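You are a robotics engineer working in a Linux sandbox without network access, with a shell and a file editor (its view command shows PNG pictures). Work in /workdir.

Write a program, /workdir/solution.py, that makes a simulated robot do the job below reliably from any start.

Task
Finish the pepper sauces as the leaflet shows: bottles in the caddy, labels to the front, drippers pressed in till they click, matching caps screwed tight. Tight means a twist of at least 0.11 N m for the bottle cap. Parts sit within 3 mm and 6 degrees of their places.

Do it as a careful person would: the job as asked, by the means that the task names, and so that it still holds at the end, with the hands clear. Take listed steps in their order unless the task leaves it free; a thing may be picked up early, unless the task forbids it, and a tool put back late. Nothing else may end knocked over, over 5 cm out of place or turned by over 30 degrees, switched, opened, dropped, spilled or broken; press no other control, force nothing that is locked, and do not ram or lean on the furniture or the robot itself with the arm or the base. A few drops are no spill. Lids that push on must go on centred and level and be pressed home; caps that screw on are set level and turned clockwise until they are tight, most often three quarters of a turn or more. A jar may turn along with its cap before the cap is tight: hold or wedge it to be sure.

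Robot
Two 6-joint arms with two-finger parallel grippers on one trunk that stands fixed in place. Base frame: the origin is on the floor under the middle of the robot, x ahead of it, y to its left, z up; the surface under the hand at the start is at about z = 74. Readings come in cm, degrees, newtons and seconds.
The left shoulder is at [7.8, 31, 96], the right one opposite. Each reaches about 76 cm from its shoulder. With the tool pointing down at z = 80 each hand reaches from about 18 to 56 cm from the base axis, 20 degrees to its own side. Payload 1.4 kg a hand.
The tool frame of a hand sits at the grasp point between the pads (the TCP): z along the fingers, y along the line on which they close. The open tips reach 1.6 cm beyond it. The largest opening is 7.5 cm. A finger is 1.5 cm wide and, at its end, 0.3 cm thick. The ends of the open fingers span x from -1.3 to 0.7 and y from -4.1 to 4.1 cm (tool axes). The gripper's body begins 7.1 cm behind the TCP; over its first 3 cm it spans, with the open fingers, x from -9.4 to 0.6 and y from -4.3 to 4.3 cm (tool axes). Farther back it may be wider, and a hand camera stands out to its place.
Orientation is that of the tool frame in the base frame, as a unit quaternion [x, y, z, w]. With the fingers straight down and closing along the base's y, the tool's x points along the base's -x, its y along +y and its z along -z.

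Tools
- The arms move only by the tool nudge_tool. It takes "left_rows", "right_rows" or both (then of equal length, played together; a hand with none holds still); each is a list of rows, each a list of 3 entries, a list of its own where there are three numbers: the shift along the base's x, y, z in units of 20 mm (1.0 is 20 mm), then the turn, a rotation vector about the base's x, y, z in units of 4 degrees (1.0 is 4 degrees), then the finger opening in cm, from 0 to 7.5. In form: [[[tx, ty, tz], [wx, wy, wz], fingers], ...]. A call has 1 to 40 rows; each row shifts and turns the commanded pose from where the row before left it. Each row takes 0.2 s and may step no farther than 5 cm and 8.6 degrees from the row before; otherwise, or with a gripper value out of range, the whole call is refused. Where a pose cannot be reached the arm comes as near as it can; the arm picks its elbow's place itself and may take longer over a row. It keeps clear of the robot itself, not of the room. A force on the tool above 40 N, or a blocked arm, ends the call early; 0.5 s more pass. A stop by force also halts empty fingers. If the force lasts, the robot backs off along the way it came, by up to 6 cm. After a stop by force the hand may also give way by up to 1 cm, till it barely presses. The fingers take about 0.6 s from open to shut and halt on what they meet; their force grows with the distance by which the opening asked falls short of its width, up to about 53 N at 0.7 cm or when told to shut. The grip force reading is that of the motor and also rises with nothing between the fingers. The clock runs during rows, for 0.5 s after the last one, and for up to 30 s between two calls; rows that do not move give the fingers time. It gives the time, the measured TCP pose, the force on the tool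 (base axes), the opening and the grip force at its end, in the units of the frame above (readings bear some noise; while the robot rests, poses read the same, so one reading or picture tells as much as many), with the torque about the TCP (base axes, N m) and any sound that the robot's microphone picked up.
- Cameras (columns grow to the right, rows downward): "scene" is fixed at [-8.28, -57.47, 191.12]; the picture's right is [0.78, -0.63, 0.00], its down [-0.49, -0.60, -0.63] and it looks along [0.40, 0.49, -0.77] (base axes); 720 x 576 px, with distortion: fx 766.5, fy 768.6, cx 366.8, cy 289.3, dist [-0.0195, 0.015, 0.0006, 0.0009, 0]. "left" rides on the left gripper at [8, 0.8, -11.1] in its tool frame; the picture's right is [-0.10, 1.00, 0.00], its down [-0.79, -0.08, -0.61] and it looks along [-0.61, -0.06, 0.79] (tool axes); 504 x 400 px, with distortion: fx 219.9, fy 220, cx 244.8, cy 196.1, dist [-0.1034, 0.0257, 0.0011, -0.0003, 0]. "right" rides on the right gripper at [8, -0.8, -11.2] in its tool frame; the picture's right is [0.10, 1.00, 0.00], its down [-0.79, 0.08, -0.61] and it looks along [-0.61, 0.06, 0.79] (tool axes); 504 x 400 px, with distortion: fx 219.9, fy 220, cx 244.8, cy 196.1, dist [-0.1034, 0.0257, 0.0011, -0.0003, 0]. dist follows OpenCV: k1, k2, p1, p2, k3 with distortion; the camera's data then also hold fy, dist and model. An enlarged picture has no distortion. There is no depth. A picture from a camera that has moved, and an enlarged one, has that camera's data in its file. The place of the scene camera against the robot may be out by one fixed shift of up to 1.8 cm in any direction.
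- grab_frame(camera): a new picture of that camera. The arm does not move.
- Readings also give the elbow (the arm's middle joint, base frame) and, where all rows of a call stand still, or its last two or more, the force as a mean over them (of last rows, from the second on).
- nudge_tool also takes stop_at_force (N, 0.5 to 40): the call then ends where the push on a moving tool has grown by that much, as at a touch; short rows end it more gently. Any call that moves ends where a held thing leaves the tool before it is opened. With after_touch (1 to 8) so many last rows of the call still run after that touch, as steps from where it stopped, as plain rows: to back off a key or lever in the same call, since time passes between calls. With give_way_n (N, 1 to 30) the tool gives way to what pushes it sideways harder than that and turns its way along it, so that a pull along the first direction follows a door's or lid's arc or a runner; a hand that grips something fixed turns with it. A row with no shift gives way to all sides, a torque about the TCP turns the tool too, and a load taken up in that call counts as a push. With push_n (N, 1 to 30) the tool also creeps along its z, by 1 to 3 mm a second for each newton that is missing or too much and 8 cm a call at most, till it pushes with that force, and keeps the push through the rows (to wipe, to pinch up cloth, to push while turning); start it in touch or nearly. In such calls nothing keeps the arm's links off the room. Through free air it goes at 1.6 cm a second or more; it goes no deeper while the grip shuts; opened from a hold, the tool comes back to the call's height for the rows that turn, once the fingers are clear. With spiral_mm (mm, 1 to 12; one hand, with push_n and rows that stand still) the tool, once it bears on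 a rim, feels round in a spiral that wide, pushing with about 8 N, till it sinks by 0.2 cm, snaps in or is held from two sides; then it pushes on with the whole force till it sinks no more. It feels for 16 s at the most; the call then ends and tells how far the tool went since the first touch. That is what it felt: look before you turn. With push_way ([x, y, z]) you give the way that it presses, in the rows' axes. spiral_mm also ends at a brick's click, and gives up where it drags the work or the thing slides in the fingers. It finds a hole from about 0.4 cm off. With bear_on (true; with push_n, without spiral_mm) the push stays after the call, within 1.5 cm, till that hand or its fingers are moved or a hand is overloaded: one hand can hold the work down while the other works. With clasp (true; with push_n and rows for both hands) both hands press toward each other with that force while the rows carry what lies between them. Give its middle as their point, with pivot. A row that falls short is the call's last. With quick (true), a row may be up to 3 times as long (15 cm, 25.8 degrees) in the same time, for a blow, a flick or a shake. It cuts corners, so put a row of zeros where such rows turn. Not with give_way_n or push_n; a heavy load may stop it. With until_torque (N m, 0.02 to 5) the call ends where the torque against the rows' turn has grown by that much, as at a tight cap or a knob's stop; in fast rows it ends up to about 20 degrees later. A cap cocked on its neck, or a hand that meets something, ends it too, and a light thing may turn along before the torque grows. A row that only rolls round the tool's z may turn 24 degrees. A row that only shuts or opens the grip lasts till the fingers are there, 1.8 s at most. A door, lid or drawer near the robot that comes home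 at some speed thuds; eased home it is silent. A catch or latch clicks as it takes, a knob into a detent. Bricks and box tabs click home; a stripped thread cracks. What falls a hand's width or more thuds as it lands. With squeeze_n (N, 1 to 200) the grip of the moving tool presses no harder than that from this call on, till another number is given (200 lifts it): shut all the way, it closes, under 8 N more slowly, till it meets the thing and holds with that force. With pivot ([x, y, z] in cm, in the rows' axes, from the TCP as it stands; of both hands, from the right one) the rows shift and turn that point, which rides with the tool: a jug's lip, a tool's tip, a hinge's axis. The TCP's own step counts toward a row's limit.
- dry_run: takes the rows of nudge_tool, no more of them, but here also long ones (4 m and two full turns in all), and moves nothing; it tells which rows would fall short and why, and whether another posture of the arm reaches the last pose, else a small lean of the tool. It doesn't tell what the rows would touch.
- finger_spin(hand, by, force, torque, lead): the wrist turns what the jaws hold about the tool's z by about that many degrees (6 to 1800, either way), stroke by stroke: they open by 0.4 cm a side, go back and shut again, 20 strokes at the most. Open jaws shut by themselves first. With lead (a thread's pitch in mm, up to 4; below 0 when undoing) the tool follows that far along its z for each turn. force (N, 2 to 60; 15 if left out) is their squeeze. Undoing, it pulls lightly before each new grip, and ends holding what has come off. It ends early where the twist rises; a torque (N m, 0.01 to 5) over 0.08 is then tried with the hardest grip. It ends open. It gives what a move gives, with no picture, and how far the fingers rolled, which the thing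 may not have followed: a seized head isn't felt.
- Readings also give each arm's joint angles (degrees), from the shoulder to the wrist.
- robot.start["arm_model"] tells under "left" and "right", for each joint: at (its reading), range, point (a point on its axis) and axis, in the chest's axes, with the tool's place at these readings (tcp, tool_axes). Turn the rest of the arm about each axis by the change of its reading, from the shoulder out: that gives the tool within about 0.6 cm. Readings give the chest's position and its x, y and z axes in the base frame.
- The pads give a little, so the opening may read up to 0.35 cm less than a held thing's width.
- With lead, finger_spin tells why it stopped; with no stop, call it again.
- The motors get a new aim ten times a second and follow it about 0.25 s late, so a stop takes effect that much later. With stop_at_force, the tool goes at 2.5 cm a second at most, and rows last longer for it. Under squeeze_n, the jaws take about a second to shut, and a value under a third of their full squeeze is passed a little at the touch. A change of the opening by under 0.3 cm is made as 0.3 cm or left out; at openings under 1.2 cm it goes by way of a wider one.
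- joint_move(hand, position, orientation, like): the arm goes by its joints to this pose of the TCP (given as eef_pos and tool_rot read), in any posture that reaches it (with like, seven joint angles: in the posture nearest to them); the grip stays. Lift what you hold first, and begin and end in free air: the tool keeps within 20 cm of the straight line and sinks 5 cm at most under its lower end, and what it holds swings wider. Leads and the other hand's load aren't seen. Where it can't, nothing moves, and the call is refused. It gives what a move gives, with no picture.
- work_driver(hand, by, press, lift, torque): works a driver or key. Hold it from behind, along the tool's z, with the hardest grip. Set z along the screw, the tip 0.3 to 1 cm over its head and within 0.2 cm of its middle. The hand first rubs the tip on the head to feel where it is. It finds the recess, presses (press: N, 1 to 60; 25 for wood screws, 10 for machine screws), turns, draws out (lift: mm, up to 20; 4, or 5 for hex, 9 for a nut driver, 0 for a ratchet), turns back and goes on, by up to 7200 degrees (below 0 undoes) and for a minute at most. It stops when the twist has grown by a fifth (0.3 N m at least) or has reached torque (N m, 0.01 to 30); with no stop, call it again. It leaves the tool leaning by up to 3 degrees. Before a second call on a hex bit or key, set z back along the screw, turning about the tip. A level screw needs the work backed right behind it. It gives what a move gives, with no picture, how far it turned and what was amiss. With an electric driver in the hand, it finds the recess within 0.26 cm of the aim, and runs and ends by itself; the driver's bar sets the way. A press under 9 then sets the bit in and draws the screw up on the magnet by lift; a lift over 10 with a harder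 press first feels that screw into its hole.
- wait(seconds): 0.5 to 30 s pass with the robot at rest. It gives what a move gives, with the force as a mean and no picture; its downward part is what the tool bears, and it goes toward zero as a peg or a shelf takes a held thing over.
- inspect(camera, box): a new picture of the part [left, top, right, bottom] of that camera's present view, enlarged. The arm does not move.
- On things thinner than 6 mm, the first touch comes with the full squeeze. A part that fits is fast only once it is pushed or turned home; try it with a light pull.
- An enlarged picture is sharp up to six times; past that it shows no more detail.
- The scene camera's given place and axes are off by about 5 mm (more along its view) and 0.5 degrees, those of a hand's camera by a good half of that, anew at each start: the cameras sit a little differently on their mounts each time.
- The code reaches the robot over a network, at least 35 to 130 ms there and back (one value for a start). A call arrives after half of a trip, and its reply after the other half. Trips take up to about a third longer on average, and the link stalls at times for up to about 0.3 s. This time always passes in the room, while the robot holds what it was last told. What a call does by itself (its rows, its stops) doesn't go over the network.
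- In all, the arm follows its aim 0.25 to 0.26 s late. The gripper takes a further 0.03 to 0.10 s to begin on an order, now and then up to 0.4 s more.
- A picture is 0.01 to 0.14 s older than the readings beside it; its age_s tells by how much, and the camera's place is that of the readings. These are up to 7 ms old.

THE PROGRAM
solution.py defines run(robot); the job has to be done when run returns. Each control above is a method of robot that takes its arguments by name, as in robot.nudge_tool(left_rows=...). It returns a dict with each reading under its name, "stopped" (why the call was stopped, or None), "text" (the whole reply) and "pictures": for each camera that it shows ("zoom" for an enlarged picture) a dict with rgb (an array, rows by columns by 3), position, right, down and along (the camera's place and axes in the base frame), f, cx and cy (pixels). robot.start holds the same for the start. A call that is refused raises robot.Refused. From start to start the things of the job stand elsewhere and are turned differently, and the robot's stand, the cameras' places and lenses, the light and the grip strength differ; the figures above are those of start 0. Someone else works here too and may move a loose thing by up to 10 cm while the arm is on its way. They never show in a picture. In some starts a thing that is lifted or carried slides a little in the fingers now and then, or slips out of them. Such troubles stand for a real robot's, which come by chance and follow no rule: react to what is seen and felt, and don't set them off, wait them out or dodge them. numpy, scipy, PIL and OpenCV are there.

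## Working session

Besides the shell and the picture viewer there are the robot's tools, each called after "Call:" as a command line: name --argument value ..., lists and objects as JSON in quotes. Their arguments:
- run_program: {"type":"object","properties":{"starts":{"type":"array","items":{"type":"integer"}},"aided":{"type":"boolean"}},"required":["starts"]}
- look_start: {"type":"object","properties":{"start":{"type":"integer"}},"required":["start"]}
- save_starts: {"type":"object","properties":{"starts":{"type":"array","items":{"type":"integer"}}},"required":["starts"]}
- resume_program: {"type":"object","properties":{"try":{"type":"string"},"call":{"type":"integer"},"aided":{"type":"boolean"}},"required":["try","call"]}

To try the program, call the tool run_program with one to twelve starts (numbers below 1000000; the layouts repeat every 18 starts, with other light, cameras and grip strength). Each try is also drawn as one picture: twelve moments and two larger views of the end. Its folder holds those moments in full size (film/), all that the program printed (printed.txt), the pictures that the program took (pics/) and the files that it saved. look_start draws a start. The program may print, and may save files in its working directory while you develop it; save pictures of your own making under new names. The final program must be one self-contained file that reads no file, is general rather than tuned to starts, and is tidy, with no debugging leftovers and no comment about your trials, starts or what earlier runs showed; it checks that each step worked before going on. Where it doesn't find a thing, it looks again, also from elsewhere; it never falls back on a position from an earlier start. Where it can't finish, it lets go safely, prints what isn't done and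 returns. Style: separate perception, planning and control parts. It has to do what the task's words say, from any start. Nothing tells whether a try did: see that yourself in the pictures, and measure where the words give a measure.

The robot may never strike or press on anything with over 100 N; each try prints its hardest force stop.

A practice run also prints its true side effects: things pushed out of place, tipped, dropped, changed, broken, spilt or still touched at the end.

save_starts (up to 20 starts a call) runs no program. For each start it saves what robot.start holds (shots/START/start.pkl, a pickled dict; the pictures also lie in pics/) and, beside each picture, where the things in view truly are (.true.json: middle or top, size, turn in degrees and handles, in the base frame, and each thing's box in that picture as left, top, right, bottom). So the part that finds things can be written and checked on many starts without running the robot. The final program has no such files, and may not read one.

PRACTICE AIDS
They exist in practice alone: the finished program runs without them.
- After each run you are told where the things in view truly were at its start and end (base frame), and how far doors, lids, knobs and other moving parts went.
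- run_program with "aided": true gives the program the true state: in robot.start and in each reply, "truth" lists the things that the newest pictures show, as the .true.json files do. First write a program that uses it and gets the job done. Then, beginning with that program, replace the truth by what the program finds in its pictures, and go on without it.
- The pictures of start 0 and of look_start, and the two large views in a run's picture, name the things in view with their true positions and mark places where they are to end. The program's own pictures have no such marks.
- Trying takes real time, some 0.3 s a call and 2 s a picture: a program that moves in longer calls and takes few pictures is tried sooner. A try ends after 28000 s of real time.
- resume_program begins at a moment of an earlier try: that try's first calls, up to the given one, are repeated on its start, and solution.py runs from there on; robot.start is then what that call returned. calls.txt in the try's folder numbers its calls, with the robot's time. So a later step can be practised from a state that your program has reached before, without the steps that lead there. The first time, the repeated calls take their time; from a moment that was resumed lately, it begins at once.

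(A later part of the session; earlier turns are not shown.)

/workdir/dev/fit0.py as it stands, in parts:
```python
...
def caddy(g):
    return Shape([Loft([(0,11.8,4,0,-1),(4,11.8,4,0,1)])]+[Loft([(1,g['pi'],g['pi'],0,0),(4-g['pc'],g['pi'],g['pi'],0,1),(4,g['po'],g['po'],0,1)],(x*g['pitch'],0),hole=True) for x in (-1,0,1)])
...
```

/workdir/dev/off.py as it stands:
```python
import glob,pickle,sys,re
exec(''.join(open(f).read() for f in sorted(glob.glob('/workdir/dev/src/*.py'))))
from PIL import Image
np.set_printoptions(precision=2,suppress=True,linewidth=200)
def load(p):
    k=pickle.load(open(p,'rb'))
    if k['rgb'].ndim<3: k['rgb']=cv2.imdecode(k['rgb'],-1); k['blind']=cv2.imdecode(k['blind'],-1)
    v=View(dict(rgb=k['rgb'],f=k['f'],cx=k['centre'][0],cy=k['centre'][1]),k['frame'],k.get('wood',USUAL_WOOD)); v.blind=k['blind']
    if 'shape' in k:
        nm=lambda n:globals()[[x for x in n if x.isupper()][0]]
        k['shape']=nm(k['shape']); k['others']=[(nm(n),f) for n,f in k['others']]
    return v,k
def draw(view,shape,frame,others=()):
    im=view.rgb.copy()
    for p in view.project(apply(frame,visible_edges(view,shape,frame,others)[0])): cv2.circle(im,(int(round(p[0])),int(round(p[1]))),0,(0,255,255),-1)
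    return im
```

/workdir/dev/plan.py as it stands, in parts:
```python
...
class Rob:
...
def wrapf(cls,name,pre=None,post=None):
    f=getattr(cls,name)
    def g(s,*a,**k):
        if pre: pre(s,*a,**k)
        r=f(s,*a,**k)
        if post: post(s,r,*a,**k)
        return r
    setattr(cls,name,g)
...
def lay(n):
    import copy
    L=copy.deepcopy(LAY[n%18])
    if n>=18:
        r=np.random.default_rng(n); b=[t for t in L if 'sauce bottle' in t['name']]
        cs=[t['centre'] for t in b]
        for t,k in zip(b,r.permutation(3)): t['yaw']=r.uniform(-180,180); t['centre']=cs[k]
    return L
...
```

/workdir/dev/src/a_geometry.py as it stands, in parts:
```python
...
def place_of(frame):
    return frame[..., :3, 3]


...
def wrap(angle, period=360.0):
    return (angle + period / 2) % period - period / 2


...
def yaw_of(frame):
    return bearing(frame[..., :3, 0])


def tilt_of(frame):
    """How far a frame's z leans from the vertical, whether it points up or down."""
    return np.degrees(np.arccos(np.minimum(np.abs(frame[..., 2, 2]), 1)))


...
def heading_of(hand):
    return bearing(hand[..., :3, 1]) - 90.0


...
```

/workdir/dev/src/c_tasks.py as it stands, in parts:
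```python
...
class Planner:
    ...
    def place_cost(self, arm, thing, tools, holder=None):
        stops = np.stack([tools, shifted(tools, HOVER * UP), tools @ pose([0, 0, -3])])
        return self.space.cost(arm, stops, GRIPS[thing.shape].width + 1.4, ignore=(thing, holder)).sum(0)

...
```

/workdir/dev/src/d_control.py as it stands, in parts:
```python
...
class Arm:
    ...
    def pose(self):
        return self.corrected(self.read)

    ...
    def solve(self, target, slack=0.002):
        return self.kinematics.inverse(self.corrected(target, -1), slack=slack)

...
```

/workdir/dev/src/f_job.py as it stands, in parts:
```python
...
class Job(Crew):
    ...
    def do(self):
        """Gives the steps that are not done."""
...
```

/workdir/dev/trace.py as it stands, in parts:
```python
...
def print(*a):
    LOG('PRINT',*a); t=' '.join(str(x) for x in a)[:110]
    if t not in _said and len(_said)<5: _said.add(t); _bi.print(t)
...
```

```bash
cd /workdir/dev; cat src/b_perception.py; cat trace.py; cat d114.py
```

```text
# ======================================================================================
# Perception: colour masks, coarse matching and edge fitting of the known shapes
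# ======================================================================================

USUAL_WOOD = np.array([0.15, 0.26, 5.12])


def chroma(rgb):
    """Log red over green, log green over blue, and log brightness."""
    log = np.log(cv2.GaussianBlur(rgb, (0, 0), 0.8).astype(np.float32) + 8)
    return np.dstack([log[..., 0] - log[..., 1], log[..., 1] - log[..., 2], log.mean(2)])


def camera_pose(picture):
    axes = np.array([picture["right"], picture["down"], picture["along"]]).T
    return pose(picture["position"], Rotation.from_matrix(axes).as_matrix())


class View:
    """A picture without distortion and the pose of its camera. Colours count from the table's wood."""

    def __init__(self, picture, frame, wood=USUAL_WOOD):
        self.rgb, self.frame = np.ascontiguousarray(picture["rgb"]), frame
        self.f, self.centre = float(picture["f"]), np.array([picture["cx"], picture["cy"]], float)
        self.size = np.array(self.rgb.shape[1::-1])
        self.blind = np.zeros(self.rgb.shape[:2], np.uint8)
        if "dist" in picture:
            lens = np.array([[self.f, 0, self.centre[0]], [0, self.f, self.centre[1]], [0, 0, 1]])
            raw = lens.copy()
            raw[1, 1] = picture.get("fy", self.f)
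            self.rgb = cv2.undistort(self.rgb, raw, np.asarray(picture["dist"], float), None, lens)
        self.log = np.log(self.rgb.astype(np.float32) + 20)
        self.tint = chroma(self.rgb) - np.asarray(wood, np.float32)

    @property
    def eye(self):
        return self.frame[:3, 3]

    def project(self, points):
        local = (np.asarray(points) - self.eye) @ self.frame[:3, :3]
        return self.f * local[..., :2] / np.maximum(local[..., 2:], 0.5) + self.centre

    def ray(self, pixels):
        flat = (np.asarray(pixels, float) - self.centre) / self.f
        return np.concatenate([flat, np.ones(flat.shape[:-1] + (1,))], -1) @ self.frame[:3, :3].T

    def on_level(self, pixels, z):
        ray = self.ray(pixels)
        return self.eye + ray * (z - self.eye[2]) / np.minimum(ray[..., 2:], -1e-3)

    def lookup(self, image, points):
        """The image's values at points in space, and which of the points are in open view."""
        pixels = np.rint(self.project(points)).astype(int)
        inside = ((pixels >= 3) & (pixels < self.size - 3)).all(-1)
        x, y = np.moveaxis(np.clip(pixels, 0, self.size - 1), -1, 0)
        return image[y, x], inside & (self.blind[y, x] == 0)

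    def silhouette(self, shape, frame, glass=1):
        image = np.zeros(self.blind.shape, np.uint8)
        for loft in shape.solids:
            rings = np.clip(self.project(apply(frame, loft.rings)), -5000, 5000)
            for band in zip(rings[:-1], rings[1:]):
                hull = cv2.convexHull(np.rint(np.vstack(band)).astype(np.int32))
                cv2.fillConvexPoly(image, hull, glass if loft.glass else 1)
        return image

    def in_sight(self, points, others):
        """Which of the points are in open view, with none of the other things before them."""
        toward = (self.eye - points) / norm(self.eye - points, axis=1, keepdims=True)
        sight, seen = points[:, None] + toward[:, None] * np.linspace(0.3, 18, 36)[:, None], self.lookup(self.blind, points)[1]
        for shape, frame in others:
            seen &= ~(shape.depth(apply(inv(frame), sight)) > -0.1).any(1)
        return seen

    def hidden(self, shape, frame, others):
        """Where the hand, or others of the things that stand nearer, hide a shape."""
        hidden, distance = self.blind > 0, norm(apply(frame, shape.middle) - self.eye)
        for other, other_frame in others:
            if norm(apply(other_frame, other.middle) - self.eye) < distance:
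                hidden |= self.silhouette(other, other_frame) > 0
        return hidden

    def mask(self, colour):
        a, b, light = np.moveaxis(self.tint, 2, 0)
        if colour == "green":
            olive = (a < 0) & (b > 0.2) & ((b < 0.55) | (light < -0.6))
            return olive | (a < -0.19) & (b > -0.08) & (a < b - 0.3)
        if colour == "yellow":
            return (a > -0.15) & (a < 0.36) & (b > 0.28) & (b > 1.8 * a + 0.12) & ~self.mask("green")
        if colour == "red":
            return (a > 0.33) & (b < 0.9 * a - 0.27)
        if colour == "brown":
            return (a > 0.09) & (a < 0.55) & (b > 0.9 * a - 0.27) & (b < 1.2 * a + 0.07)
        if colour == "white":
            return (a < -0.03) & (a > -0.25) & (b < -0.07) & (light > -0.75)
        if colour == "wood":
            return (np.abs(a - 0.01) < 0.08) & (b > -0.1) & (b < 0.2) & (light > -0.9)
        return (a > -0.17) & (a < 0.08) & (b > -0.35) & (b < 0.15)      # paper, in any light


def wood_colour(view):
    """The table's colour for this camera, from the stretch of it in front of the robot."""
    tint, seen = view.lookup(view.tint, grid(range(30, 60), range(-40, 40), [TABLE]))
    wood = tint[seen & (np.abs(tint[:, 0]) < 0.15) & (np.abs(tint[:, 1] - 0.03) < 0.16) & (tint[:, 2] > -0.8)]
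    return USUAL_WOOD + (np.median(wood, 0) if len(wood) > 40 else 0)


def table_edge(view, nearest):
    """How near to the robot the picture shows unbroken table, going back from x = `nearest`."""
    wood = view.mask("wood") & (view.tint[..., 2] > -0.5)
    for x in np.arange(nearest, 12, -0.5):
        values, seen = view.lookup(wood, grid([x], range(-20, 21), [TABLE]))
        if seen.sum() < 12 or values[seen].mean() < 0.6:
            break
        nearest = x
    return nearest


def visible_edges(view, shape, frame, others, spacing=4.0):
    """Points along the shape's edges that nothing hides, with the edges' directions."""
    eye = apply(inv(frame), view.eye)
    starts, ends = shape.edges(eye)
    lengths = norm(view.project(apply(frame, ends)) - view.project(apply(frame, starts)), axis=1).clip(1e-6, 2000)
    run = np.r_[0, np.cumsum(lengths)]
    at = np.arange(spacing / 2, run[-1], spacing)
    index = np.searchsorted(run, at) - 1
    along = (ends - starts)[index]
    points = starts[index] + along * ((at - run[index]) / lengths[index])[:, None]
    shown = view.lookup(view.blind, apply(frame, points))[1]
    points, along = points[shown], along[shown]
    toward = (eye - points) / norm(eye - points, axis=1, keepdims=True)
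    sight = points[:, None] + toward[:, None] * np.r_[0, np.geomspace(0.1, 14, 30)][:, None]
    hidden = (shape.depth(sight) > 0.03).any(1)
    for other, other_frame in others:
        hidden |= (other.depth(apply(inv(other_frame) @ frame, sight)) > 0.03).any(1)
    return points[~hidden], along[~hidden] / norm(along[~hidden], axis=1, keepdims=True)


def edge_pixels(view, frame, points, along):
    """Where edge points lie in the picture, and the directions across their edges."""
    pixels = view.project(apply(frame, points))
    tangents = view.project(apply(frame, points + 0.01 * along)) - pixels
    return pixels, tangents[:, ::-1] * [1, -1] / (norm(tangents, axis=1, keepdims=True) + 1e-12)


def edge_strength(slope):
    """A change of colour counts for more than one of brightness, which a shadow also makes."""
    grey = slope.mean(-1, keepdims=True)
    return np.sqrt(grey[..., 0] ** 2 + 3 * ((slope - grey) ** 2).sum(-1))


def profiles(image, pixels, normals, steps):
    """The image across each of the points, averaged a little way along the edge."""
    tangents = normals[:, ::-1] * [1, -1]
    taps = (pixels[:, None, None] + normals[:, None, None] * steps[:, None, None]
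            + tangents[:, None, None] * np.arange(-2.0, 3.0)[:, None]).astype(np.float32).reshape(len(pixels), -1, 2)
    values = cv2.remap(np.float32(image), taps[..., 0], taps[..., 1], cv2.INTER_LINEAR, borderMode=cv2.BORDER_REPLICATE)
    return values.reshape(len(pixels), len(steps), 5, -1).mean(2)


def edge_peaks(view, pixels, normals, reach, mask=None, expected=None):
    """Offsets and strengths of the edges across each point: those of the picture, or those of a
    mask that run the same way round as the expected one's."""
    steps = np.arange(-reach - 3, reach + 4.0)
    slope = gaussian_filter1d(profiles(view.log if mask is None else mask, pixels, normals, steps),
                              1.0, 1, order=1, mode="nearest")
    if mask is None:
        strength = edge_strength(slope)
    else:
        sense = np.rint(np.diff(profiles(expected, pixels, normals, np.array([-2.5, 2.5]))[..., 0]))
        strength = 0.25 * np.maximum(slope[..., 0] * sense, 0)
    before, here, after = strength[:, 2:-4], strength[:, 3:-3], strength[:, 4:-2]
    offsets = steps[3:-3] + 0.5 * (before - after) / np.minimum(before - 2 * here + after, -1e-6)
    return offsets, np.where((here > before) & (here >= after) & (here > 0.012), here, 0)


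class Fit:
    """A fitted pose, with the share and the number of the edge points that the picture bears out."""

    def __init__(self, frame, share=0.0, count=0, spread=None):
        self.frame, self.share, self.count, self.score = frame, share, count, 0.0
        self.spread = np.full(6, 9.0) if spread is None else spread

    def merit(self):
        return self.share + self.score / 2

    @property
    def sure(self):
        return self.share > 0.78 and self.score > 0.45 and self.count > 30


def fit_edges(view, shape, guess, slack, others=(), mask=None, axes=np.eye(4)):
    """Move the shape till its edges lie on the picture's, and first on a mask's outline if one is given.
    `slack` is the doubt in the guess: three shifts along and three turns about the `axes`."""
    axes, rough, reaches = np.kron(np.eye(2), axes[:3, :3]), () if mask is None else (16, 8), (5, 3, 3)
    prior = axes @ np.diag(np.r_[slack[:3], np.radians(slack[3:])] ** -2.0) @ axes.T
    frame = guess
    for stage, reach in enumerate((*rough, *reaches)):
        points, along = visible_edges(view, shape, frame, others)
        if len(points) < 10:
            return Fit(frame)
        pixels, normals = edge_pixels(view, frame, points, along)
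        outline = (mask, view.silhouette(shape, frame, glass=0)) if stage < len(rough) else ()
        offsets, strengths = edge_peaks(view, pixels, normals, reach, *outline)
        for width in np.geomspace(0.6 * reach, max(0.25 * reach, 0.7), 4):
            world, middle = apply(frame, points), apply(frame, shape.middle)
            gaps = offsets - ((view.project(world) - pixels) * normals).sum(1, keepdims=True)
            votes = np.sqrt(np.minimum(strengths / 0.08, 1)) * np.exp(-0.5 * (gaps / width) ** 2)
            best = np.arange(len(points)), votes.argmax(1)
            gap, vote = gaps[best], votes[best]
            local = (world - view.eye) @ view.frame[:3, :3]
            pull = np.c_[normals, -(normals * local[:, :2]).sum(1) / local[:, 2]] * view.f / local[:, 2:]
            pull = pull @ view.frame[:3, :3].T
            jacobian = np.c_[pull, np.cross(world - middle, pull)]
            weighted = jacobian.T * vote / (2 * width) ** 2
            back = np.r_[apply(guess, shape.middle) - middle, np.radians(turn_of(guess @ inv(frame)))]
            normal = weighted @ jacobian + prior
            step = np.linalg.solve(normal, weighted @ gap + prior @ back)
            rotation = turn(np.degrees(step[3:])) @ frame[:3, :3]
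            frame = pose(middle + step[:3] - rotation @ shape.middle, rotation)
    good = (vote > 0.1) & (np.abs(gap) < 1.3)
    spread = np.sqrt(np.diag(inv(normal)))
    return Fit(frame, good.mean(), good.sum(), np.r_[spread[:3], np.degrees(spread[3:])])


def match_edges(view, shape, guess, radius, depth, others=()):
    """Try every place within `radius` across the view and `depth` along it, and give the one at
    which the shape's edges meet the most edges of the picture."""
    points, along = visible_edges(view, shape, guess, others)
    if len(points) < 10:
        return guess
    local, normals = apply(inv(view.frame) @ guess, points), edge_pixels(view, guess, points, along)[1]
    middle = np.median(local, 0)
    scale = min(1.0, 30 * middle[2] / view.f / max(radius, 0.9))
    image = cv2.GaussianBlur(cv2.resize(view.log, None, fx=scale, fy=scale, interpolation=cv2.INTER_AREA), (0, 0), 0.9)
    down, right = np.gradient(image, axis=(0, 1))
    maps = [np.sqrt(np.minimum(edge_strength(right * np.cos(angle) + down * np.sin(angle)) / 0.08, 1))
            for angle in np.arange(8) * np.pi / 8]
    maps = np.array([np.pad(strength - cv2.GaussianBlur(strength, (0, 0), 3.0), 1) for strength in maps], np.float32)
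    bins = np.rint(np.arctan2(normals[:, 1], normals[:, 0]) * 8 / np.pi).astype(int) % 8
    across, best = np.linspace(-radius, radius, 2 * int(radius * view.f * scale / middle[2]) + 3), (-np.inf,)
    for farther in np.linspace(-depth, depth, 2 * int(np.ceil(depth / 0.2)) + 1):
        shift = middle * farther / middle[2]
        moved = (local + shift)[:, None]
        pixels = view.f * (moved[..., :2] + across[:, None]) / np.maximum(moved[..., 2:], 0.5) + view.centre
        x, y = np.moveaxis(np.clip(np.rint((pixels + 0.5) * scale + 0.5).astype(int), 0, np.array(maps.shape[:0:-1]) - 1), -1, 0)
        score = maps[bins[:, None, None], y[:, :, None], x[:, None, :]].mean(0) - 0.02 * np.add.outer(across ** 2, across ** 2) / radius ** 2
        row, column = np.unravel_index(score.argmax(), score.shape)
        best = max(best, (score[row, column], *(shift + [across[column], across[row], 0])))
    return shifted(guess, view.frame[:3, :3] @ best[1:])


def match_mask(view, shape, guess, mask, radius, others=()):
    """Slide the shape over its level, by up to `radius`, to where its silhouette best covers the
    mask and its surroundings do not. Gives the pose and a score from -1 to 1."""
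    middle = apply(guess, shape.middle)
    per_cm = view.f / max(norm(middle - view.eye), 1.0)
    evidence, inside = np.where(view.hidden(shape, guess, others), 0, 2.0 * mask - 1), view.silhouette(shape, guess, glass=0)
    scale = min(1.0, 7.0 / per_cm * max(1.0, 3.0 / shape.radius))
    evidence, inside = (cv2.resize(image.astype(np.float32), None, fx=scale, fy=scale, interpolation=cv2.INTER_AREA)
                        for image in (evidence, inside))
    if inside.sum() < 6:
        return guess, -1.0
    band = 2 * max(2, int(0.25 * np.sqrt(inside.sum()) ** 0.85)) + 1
    around = cv2.dilate(inside, np.ones((band, band))) - inside
    kernel = 0.6 * inside / inside.sum() - 0.4 * around / max(around.sum(), 1)
    x, y, w, h = cv2.boundingRect((kernel != 0).astype(np.uint8))
    pad = int(radius * per_cm * scale) + 1
    window = cv2.copyMakeBorder(evidence, pad, pad, pad, pad, cv2.BORDER_CONSTANT)[y:y + h + 2 * pad, x:x + w + 2 * pad]
    _, score, _, where = cv2.minMaxLoc(cv2.matchTemplate(window, kernel[y:y + h, x:x + w], cv2.TM_CCORR))
    moved = view.on_level(view.project(middle) + (np.array(where) - pad) / scale, middle[2])
    return shifted(guess, moved - middle), score


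def match_pockets(view, guess, others):
    """Slide the caddy lengthwise to where its pockets cover the dark stretches of its top."""
    top = grid(np.arange(-14, 14, 0.1), (-1.5, 0, 1.5), [CADDY_TOP])
    light, seen = view.lookup(view.tint[..., 2], apply(guess, top))[0], view.in_sight(apply(guess, top), others)
    best = (0.5, guess)
    for shift in np.arange(-3, 3, 0.1):
        used, wood = seen & (np.abs(top[:, 0] - shift) < 11.5), np.abs(wrap(top[:, 0] - shift, POCKET_PITCH)) > 2.15
        if min((used & wood).sum(), (used & ~wood).sum()) > 45:
            best = max(best, (np.corrcoef(light[used], wood[used])[0, 1], guess @ pose([shift, 0, 0])), key=lambda match: match[0])
    return best[1]


def fingertip_rays(view, tips):
    """The directions in which the two open fingertips are seen, or None against a dark background."""
    rays = []
    for tip in view.project(tips):
        half = int(view.f * 0.06)
        left, top = np.rint(tip - half).astype(int)
        light = view.tint[max(top, 0):top + 2 * half, max(left, 0):left + 2 * half, 2]
        if light.shape != (2 * half, 2 * half):
            return None
        dark, bright = np.percentile(light[-half // 2:], 8), np.median(light[:half])
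        level = np.log((np.exp(dark) + np.exp(bright)) / 2)
        _, labels, stats, _ = cv2.connectedComponentsWithStats((light < min(level, dark + 0.6)).astype(np.uint8))
        finger = np.bincount(labels[-1], minlength=2)[1:].argmax() + 1
        if bright - dark < 0.7 or finger >= len(stats) or stats[finger, cv2.CC_STAT_TOP] < 3:
            return None
        rows, columns = np.nonzero(labels == finger)
        apex = rows <= rows.min() + view.f * 0.004
        if np.ptp(columns[apex]) > view.f * 0.025:
            return None
        rays.append(view.ray([left + columns[apex].mean(), top + rows.min() - 0.5]))
    return rays


# ---- development tracing (not part of the final program) ----
import time as _time; _t0=_time.time()
import pickle as _pk, collections as _co, traceback as _tb, builtins as _bi
from PIL import Image as _Im
np.set_printoptions(precision=2,suppress=True,linewidth=200)
_log=open('log.txt','w'); _S=dict(n=0,calls=0,clock=0,job=None,text='',truth={},force=None); _ring=_co.deque(maxlen=10)
def LOG(*a): _bi.print('[%d %.0f]'%(_S['calls'],_time.time()-_t0),*a,file=_log,flush=True)
_said=set()
def print(*a):
    LOG('PRINT',*a); t=' '.join(str(x) for x in a)[:110]
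    if t not in _said and len(_said)<5: _said.add(t); _bi.print(t)
def _draw(view,shape,frame,others,name):
    im=view.rgb.copy()
    im[cv2.morphologyEx(view.blind,cv2.MORPH_GRADIENT,np.ones((2,2),np.uint8))>0]=(90,90,255)
    for p in view.project(apply(frame,visible_edges(view,shape,frame,others)[0])): cv2.circle(im,(int(round(p[0])),int(round(p[1]))),0,(0,255,255),-1)
    cv2.putText(im,name,(4,14),0,0.5,(255,255,255),1); return im
def _dump():
    while _ring:
        n,view,shape,guess,fit,others,wood,vf=_ring.popleft(); view.frame=vf
        nm=[k for k,v in globals().items() if v is shape]
        _Im.fromarray(_draw(view,shape,fit.frame,others,'%d sh%.2f'%(n,fit.share))).save('v%04d.jpg'%n,quality=90)
        _pk.dump(dict(rgb=cv2.imencode('.png',view.rgb)[1],f=view.f,centre=view.centre,frame=view.frame,blind=cv2.imencode('.png',view.blind)[1],wood=wood,T=fit.frame,guess=guess,shape=nm,others=[([k for k,v in globals().items() if v is s],f) for s,f in others]),open('k%04d.pkl'%n,'wb'))
_last={}
_fe=fit_edges
def fit_edges(view,shape,guess,slack,others=(),*a,**k):
    f=_fe(view,shape,guess,slack,others,*a,**k); _last.update(view=view,shape=shape,guess=guess,fit=f,others=others); return f
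def _note(arm,view,shape,guess,fit,others):
    _S['n']+=1; _ring.append((_S['n'],view,shape,guess,fit,others,arm.wood if arm else None,view.frame))
    if ALL: _dump()
ALL=False
_ex=Scene.examine
def _examine(self,view,thing,guess,*a):
    f=_ex(self,view,thing,guess,*a); arm=min(_S['job'].arms,key=lambda a:norm(place_of(a.pose@a.mount)-view.eye))
    _note(arm,view,thing.shape,guess,f,self.around(thing,f.frame))
    LOG('  v%d examine'%_S['n'],arm.side[0],thing.name,'r%.1f sc %.2f sh %.2f n %d'%(a[0],f.score,f.share,f.count),'at',place_of(f.frame),'moved',place_of(f.frame-guess),'yaw %.1f tilt %.1f'%(yaw_of(f.frame),tilt_of(f.frame)),'err',arm.error.round(1))
    return f
Scene.examine=_examine
_cu=Crew.close_up
for _n in ('track_held','track_standing'):
    def _mk(f):
        def g(*a): r=f(*a); _last['fit']=r; return r
        return g
    setattr(Scene,_n,_mk(getattr(Scene,_n)))
def _close(self,arm,thing,*a,**k):
    g=thing.pose; ok=_cu(self,arm,thing,*a,**k); f=_last['fit']; _note(arm,_last['view'],_last['shape'],g,f,_last['others'])
    held=thing.carrier is arm
    LOG('  v%d close'%_S['n'],thing.name,'held' if held else '',ok,'sh %.2f n %d'%(f.share,f.count),'moved',place_of(f.frame-g),'turn',turn_of(f.frame@inv(g)).round(1),'tilt %.1f'%tilt_of(f.frame),'local',place_of(thing.local))
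    return ok
Crew.close_up=_close
_tk=Arm.take
def _take(self,reply):
    _tk(self,reply); _S['clock']=reply['clock']; _S['force']=np.array(reply[self.side+'_force'])
    ex=[l[:140] for l in reply['text'].split('\n') if 'heard' in l]
    if reply['stopped'] or ex: LOG('    reply',(reply['stopped'] or '')[:70],ex,'force',_S['force'],'width',self.width)
Arm.take=_take
def _wrap(cls,name,show=lambda self,r,*a,**k:'',before=False):
    f=getattr(cls,name)
    def g(self,*a,**k):
        if before: LOG(name,*[getattr(x,'name',getattr(x,'side',x if isinstance(x,str) else '')) for x in a])
        r=f(self,*a,**k); s=show(self,r,*a,**k)
        if s: LOG('   ',name,s)
        return r
    setattr(cls,name,g)
def _hp(T): return '%s h%.0f t%.0f'%(place_of(T).round(1),wrap(heading_of(T)),tilt_of(T))
for _n in 'survey put_caddy_back set_bottle set_dripper set_cap tighten pick put_down slide read_front visit find_again insert check_seated finish'.split(): _wrap(Job,_n,before=True)
_wrap(Crew,'travel',lambda s,r,arm,T:arm.side[0]+' '+_hp(T)+' miss %s'%arm.miss(T,np.zeros(3))[:3])
_wrap(Arm,'settle',lambda s,r,T,point=(0,0,0),**k:'' if r else 'missed %s'%s.miss(T,np.array(point,float)))
_wrap(Arm,'grip',lambda s,r,*a:'%s -> %.2f at %s'%(a,r,_hp(s.pose)))
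_wrap(Arm,'sweep',lambda s,r,T,*a,**k:'%d %s miss %s F %s'%(r[0][-1],' '.join('%.0f'%(100*t) for t in r[1]),s.miss(T[r[0][-1]],np.zeros(3)),_S['force']))
_wrap(Job,'tighten',lambda s,r,c:'TURNED %.0f'%c.turned)
_wrap(Planner,'shove',lambda s,r,A,T,tol,ig:tol!=0.45 and 'from %s %.0f goal %s %.0f '%(place_of(s.scene.caddy.pose),yaw_of(s.scene.caddy.pose),place_of(T),yaw_of(T))+(r and '%s %s by %s %.0f'%(r[0].side,_hp(s.scene.caddy.pose@r[2]),place_of(r[3][-1]),yaw_of(r[3][-1])) or 'none'))
_sk=Arm.sink
def _sink(s,d,p):
    z=s.pose[2,3]; c=_S['calls']; _sk(s,d,p); LOG('    SINK %s want %.2f got %.2f calls %d F %s'%(s.load.name,d,z-s.pose[2,3],_S['calls']-c,s.force))
Arm.sink=_sink
_pr=Arm.press
def _press(s,p):
    T=s.pose; c=_S['calls']; r=_pr(s,p); LOG('    PRESS',r,'calls',_S['calls']-c,'F',s.force,'moved',-s.miss(T,p),'t%.0f'%tilt_of(T)); return r
Arm.press=_press
_wrap(Arm,'push',lambda s,r,T:'miss %s F %s'%(s.miss(T[-1],FINGERTIP*UP),s.force))
_hv=Job.hover
def _hover(s,arm,holder,entry,h,a):
    c=_S['calls']; r=_hv(s,arm,holder,entry,h,a); th=arm.load; d=apply(th.pose,th.shape.bottom)-apply(holder.pose@entry,th.shape.bottom); w=arm.arc(apply(th.local,th.shape.bottom))
    LOG('    HOVER %s h%.2f %s calls %d at entry %s z %.2f tilt %.1f'%(th.name,h,r,_S['calls']-c,((d+w*d[2])@about_z(heading_of(arm.pose)))[:2],d[2],tilt_of(th.pose))); return r
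Job.hover=_hover
_he=Job.has_entered
def _ent(th,holder,entry):
    r=_he(th,holder,entry); LOG('    ENTERED',th.name,r,place_of(th.pose-holder.pose@entry),'tilt %.1f'%tilt_of(th.pose))
    if not r: _dump()
    return r
Job.has_entered=staticmethod(_ent)
_wrap(Arm,'calibrate',lambda s,r:'%s %s %s'%(s.side,r,place_of(s.mount-s.given_mount)))
_wrap(Scene,'read_faces',lambda s,r,v,t:str(t.faces))
_wrap(Job,'survey',lambda s,r:'edge %.1f'%s.scene.near_edge)
_wrap(Planner,'grasp',lambda s,r,t,*a:r and '%.1f %s %s'%(r[0],r[1].side,_hp(t.pose@r[2])))
_wrap(Planner,'stroke',lambda s,r,t:r and '%s t%.0f %.0f %.0f'%(r[0].side,r[1],r[2][0],r[2][-1]))
_wrap(Planner,'slide_grip',lambda s,r,T:'to %s %.0f strain %.1f '%(place_of(T),yaw_of(T),s.strain(T))+(r and '%s %s'%(r[0].side,_hp(s.scene.caddy.pose@r[2])) or 'none'))
_rec=Job.recover
def _recover(self,t): LOG('RECOVER',t,''.join(_tb.format_list(_tb.extract_tb(t.__traceback__)[1:])).count('\n') and [f.name+':%d'%f.lineno for f in _tb.extract_tb(t.__traceback__) if f.name!='g']); _dump(); return _rec(self,t)
Job.recover=_recover
_ji=Job.__init__
def _init(self,robot):
    _S['job']=self
    class P:
        start=robot.start; Refused=robot.Refused
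        def __getattr__(_,n):
            def call(**k):
                _S['calls']+=1; return getattr(robot,n)(**k)
            return call
    _ji(self,P())
Job.__init__=_init
_run=run
def run(robot):
    try: _run(robot)
    except Exception:
        LOG(_tb.format_exc()); _dump(); raise
    finally: _bi.print('wall %.0f cpu %.0f fits %d'%(_time.time()-_t0,_time.process_time(),_S['n']))
import sys; sys.argv=['x']
exec(open('plan.py').read())
n=6; N=dict(moves=0,rows=0,turn=0,log=[],lay=lay(6))
j=Job(Rob(6)); j.survey(); sc=j.scene
sc.bottles['green'].put(upright([50.74,19.02],47.5)); j.space.fence()
for c in ('yellow','red'): sc.bottles[c].sit(sc.caddy,sc.pocket(c))
a=j.arms[0]; g=GRIPS[BOTTLE]; t=sc.bottles['green']; tools=t.pose@g.poses
print(wrap(heading_of(tools[0])))
for back in (0,9):
    T=tools@pose([0,0,-back]); q=a.solve(T)
    print('back',back,'margin\n',a.kinematics.margin(q).round(0).T)
    ok=~np.isnan(q).any(-1); gaps=np.full(ok.shape,np.nan); gaps[ok]=j.space.clearance(a,q[ok],g.opening,ignore=(t,)); print(gaps.T)
print(a.kinematics.low,a.kinematics.high); print(a.solve(tools)[:,3])
```

```bash
cd /workdir/dev; cat > d11.py <<'EOF'
import sys; sys.argv=['x']
exec(open('plan.py').read())
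n=11; N=dict(moves=0,rows=0,turn=0,log=[],lay=lay(11))
hp=lambda T:'%s h%.0f t%.0f'%(place_of(T).round(1),wrap(heading_of(T)),tilt_of(T))
def pw(s,r,arm,T):
    if r is None: print('NOWAY',arm.side,hp(arm.pose),'->',hp(T),arm.joints.round(0),arm.solve(T).round(0),arm.load and arm.load.name)
wrapf(Space,'way',None,pw)
wrapf(Planner,'grasp',None,lambda s,r,t,h,seat:print('grasp',t.name,place_of(t.pose),round(yaw_of(t.pose)),r and (round(r[0],1),r[1].side,hp(t.pose@r[2]))))
def ps(s,r,arm,h,seat):
    th=arm.load
    print('seating',r is not None, seat is not None and hp(h.pose@seat@inv(th.local)), seat is not None and s.place_cost(arm,th,(h.pose@seat@inv(th.local))[None],h))
wrapf(Planner,'seating',None,ps)
wrapf(Planner,'stopover',None,lambda s,r,*a:print('stopover',r is not None and (place_of(r),yaw_of(r))))
j=Job(Rob(11)); print(j.do()); print(N['log']); print(j.scene.caddy.pose)
EOF
time python3 d11.py 2>&1 | head -60
```

```text
grasp red bottle [34.5  7.  74. ] -58 (np.float64(0.0), 'right', '[34.5  7.  80.8] h32 t15')
seating True [ 38.9 -16.9  81.8] h-12 t15 [0.]
grasp yellow bottle [43.3 25.2 74. ] -43 (np.float64(0.3), 'left', '[43.3 25.2 80.8] h-43 t15')
seating True [40.5 -9.5 81.8] h-102 t15 [0.26]
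NOWAY left [43.3 25.2 82.8] h-43 t15 -> [40.5 -9.5 87.1] h-102 t15 [  7.  27. 106.  35.  81. -35.] [nan nan nan nan nan nan] yellow bottle
Starting over: the left arm has no clear way
seating True [40.5 -9.5 81.8] h-102 t15 [0.26]
NOWAY left [43.3 25.2 82.8] h-43 t15 -> [40.5 -9.5 87.1] h-102 t15 [  7.  27. 106.  35.  81. -35.] [nan nan nan nan nan nan] yellow bottle
Starting over: the left arm has no clear way
seating True [40.5 -9.5 81.8] h-102 t15 [0.26]
NOWAY left [43.3 25.2 82.8] h-43 t15 -> [40.5 -9.5 87.1] h-102 t15 [  7.  27. 106.  35.  81. -35.] [nan nan nan nan nan nan] yellow bottle
Starting over: the left arm has no clear way
seating True [40.5 -9.5 81.8] h-102 t15 [0.26]
NOWAY left [43.3 25.2 82.8] h-43 t15 -> [40.5 -9.5 87.1] h-102 t15 [  7.  27. 106.  35.  81. -35.] [nan nan nan nan nan nan] yellow bottle
Starting over: the left arm has no clear way
seating True [40.5 -9.5 81.8] h-102 t15 [0.26]
NOWAY left [43.3 25.2 82.8] h-43 t15 -> [40.5 -9.5 87.1] h-102 t15 [  7.  27. 106.  35.  81. -35.] [nan nan nan nan nan nan] yellow bottle
Starting over: the left arm has no clear way
seating True [40.5 -9.5 81.8] h-102 t15 [0.26]
NOWAY left [43.3 25.2 82.8] h-43 t15 -> [40.5 -9.5 87.1] h-102 t15 [  7.  27. 106.  35.  81. -35.] [nan nan nan nan nan nan] yellow bottle
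Starting over: the left arm has no clear way
stopover (array([41., 25., 74.]), np.float64(0.0))
grasp green bottle [47.6 14.1 74. ] -55 (np.float64(0.0), 'left', '[47.6 14.1 80.8] h35 t15')
seating True [42.1 -2.2 81.8] h-12 t15 [0.]
grasp yellow bottle [41.  25.  73.2] 0 (np.float64(0.3), 'left', '[41. 25. 80.] h0 t15')
seating True [40.5 -9.5 81.8] h-102 t15 [0.26]
NOWAY left [41. 25. 82.] h0 t15 -> [40.5 -9.5 87.1] h-102 t15 [  8.  23. 114.  28.  92.   8.] [nan nan nan nan nan nan] yellow bottle
Starting over: the left arm has no clear way
seating True [40.5 -9.5 81.8] h-102 t15 [0.26]
NOWAY left [41. 25. 82.] h0 t15 -> [40.5 -9.5 87.1] h-102 t15 [  8.  23. 114.  28.  92.   8.] [nan nan nan nan nan nan] yellow bottle
Starting over: the left arm has no clear way
seating True [40.5 -9.5 81.8] h-102 t15 [0.26]
NOWAY left [41. 25. 82.] h0 t15 -> [40.5 -9.5 87.1] h-102 t15 [  8.  23. 114.  28.  92.   8.] [nan nan nan nan nan nan] yellow bottle
Starting over: the left arm has no clear way
seating True [40.5 -9.5 81.8] h-102 t15 [0.26]
NOWAY left [41. 25. 82.] h0 t15 -> [40.5 -9.5 87.1] h-102 t15 [  8.  23. 114.  28.  92.   8.] [nan nan nan nan nan nan] yellow bottle
Starting over: the left arm has no clear way
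seating True [40.5 -9.5 81.8] h-102 t15 [0.26]
NOWAY left [41. 25. 82.] h0 t15 -> [40.5 -9.5 87.1] h-102 t15 [  8.  23. 114.  28.  92.   8.] [nan nan nan nan nan nan] yellow bottle
Starting over: the left arm has no clear way
seating True [40.5 -9.5 81.8] h-102 t15 [0.26]
NOWAY left [41. 25. 82.] h0 t15 -> [40.5 -9.5 87.1] h-102 t15 [  8.  23. 114.  28.  92.   8.] [nan nan nan nan nan nan] yellow bottle
Starting over: the left arm has no clear way
stopover (array([41., 25., 74.]), np.float64(0.0))
['set the yellow bottle in the caddy', 'press a dripper into the green bottle', 'press a dripper into the yellow bottle', 'press a dripper into the red bottle', 'screw the green cap tight', 'screw the yellow cap tight', 'screw the red cap tight']
['s21.3', 'Rc t20 w-63 r53', 'SLIDE>41,-9,-104 s1.3', 'Rrb t15 w-20 r47', 'Lyb t15 w-36 r38', 'DOWN', 'Lgb t15 w56 r45', 'Lyb t15 w8 r35', 'DOWN', 'PUSHl11>0.22']
[[-0.46  0.89  0.   50.45]
 [-0.89 -0.46  0.   -8.66]
 [ 0.    0.    1.   74.  ]
 [ 0.    0.    0.    1.  ]]
real	0m5.020s
user	0m4.905s
sys	0m0.221s
```

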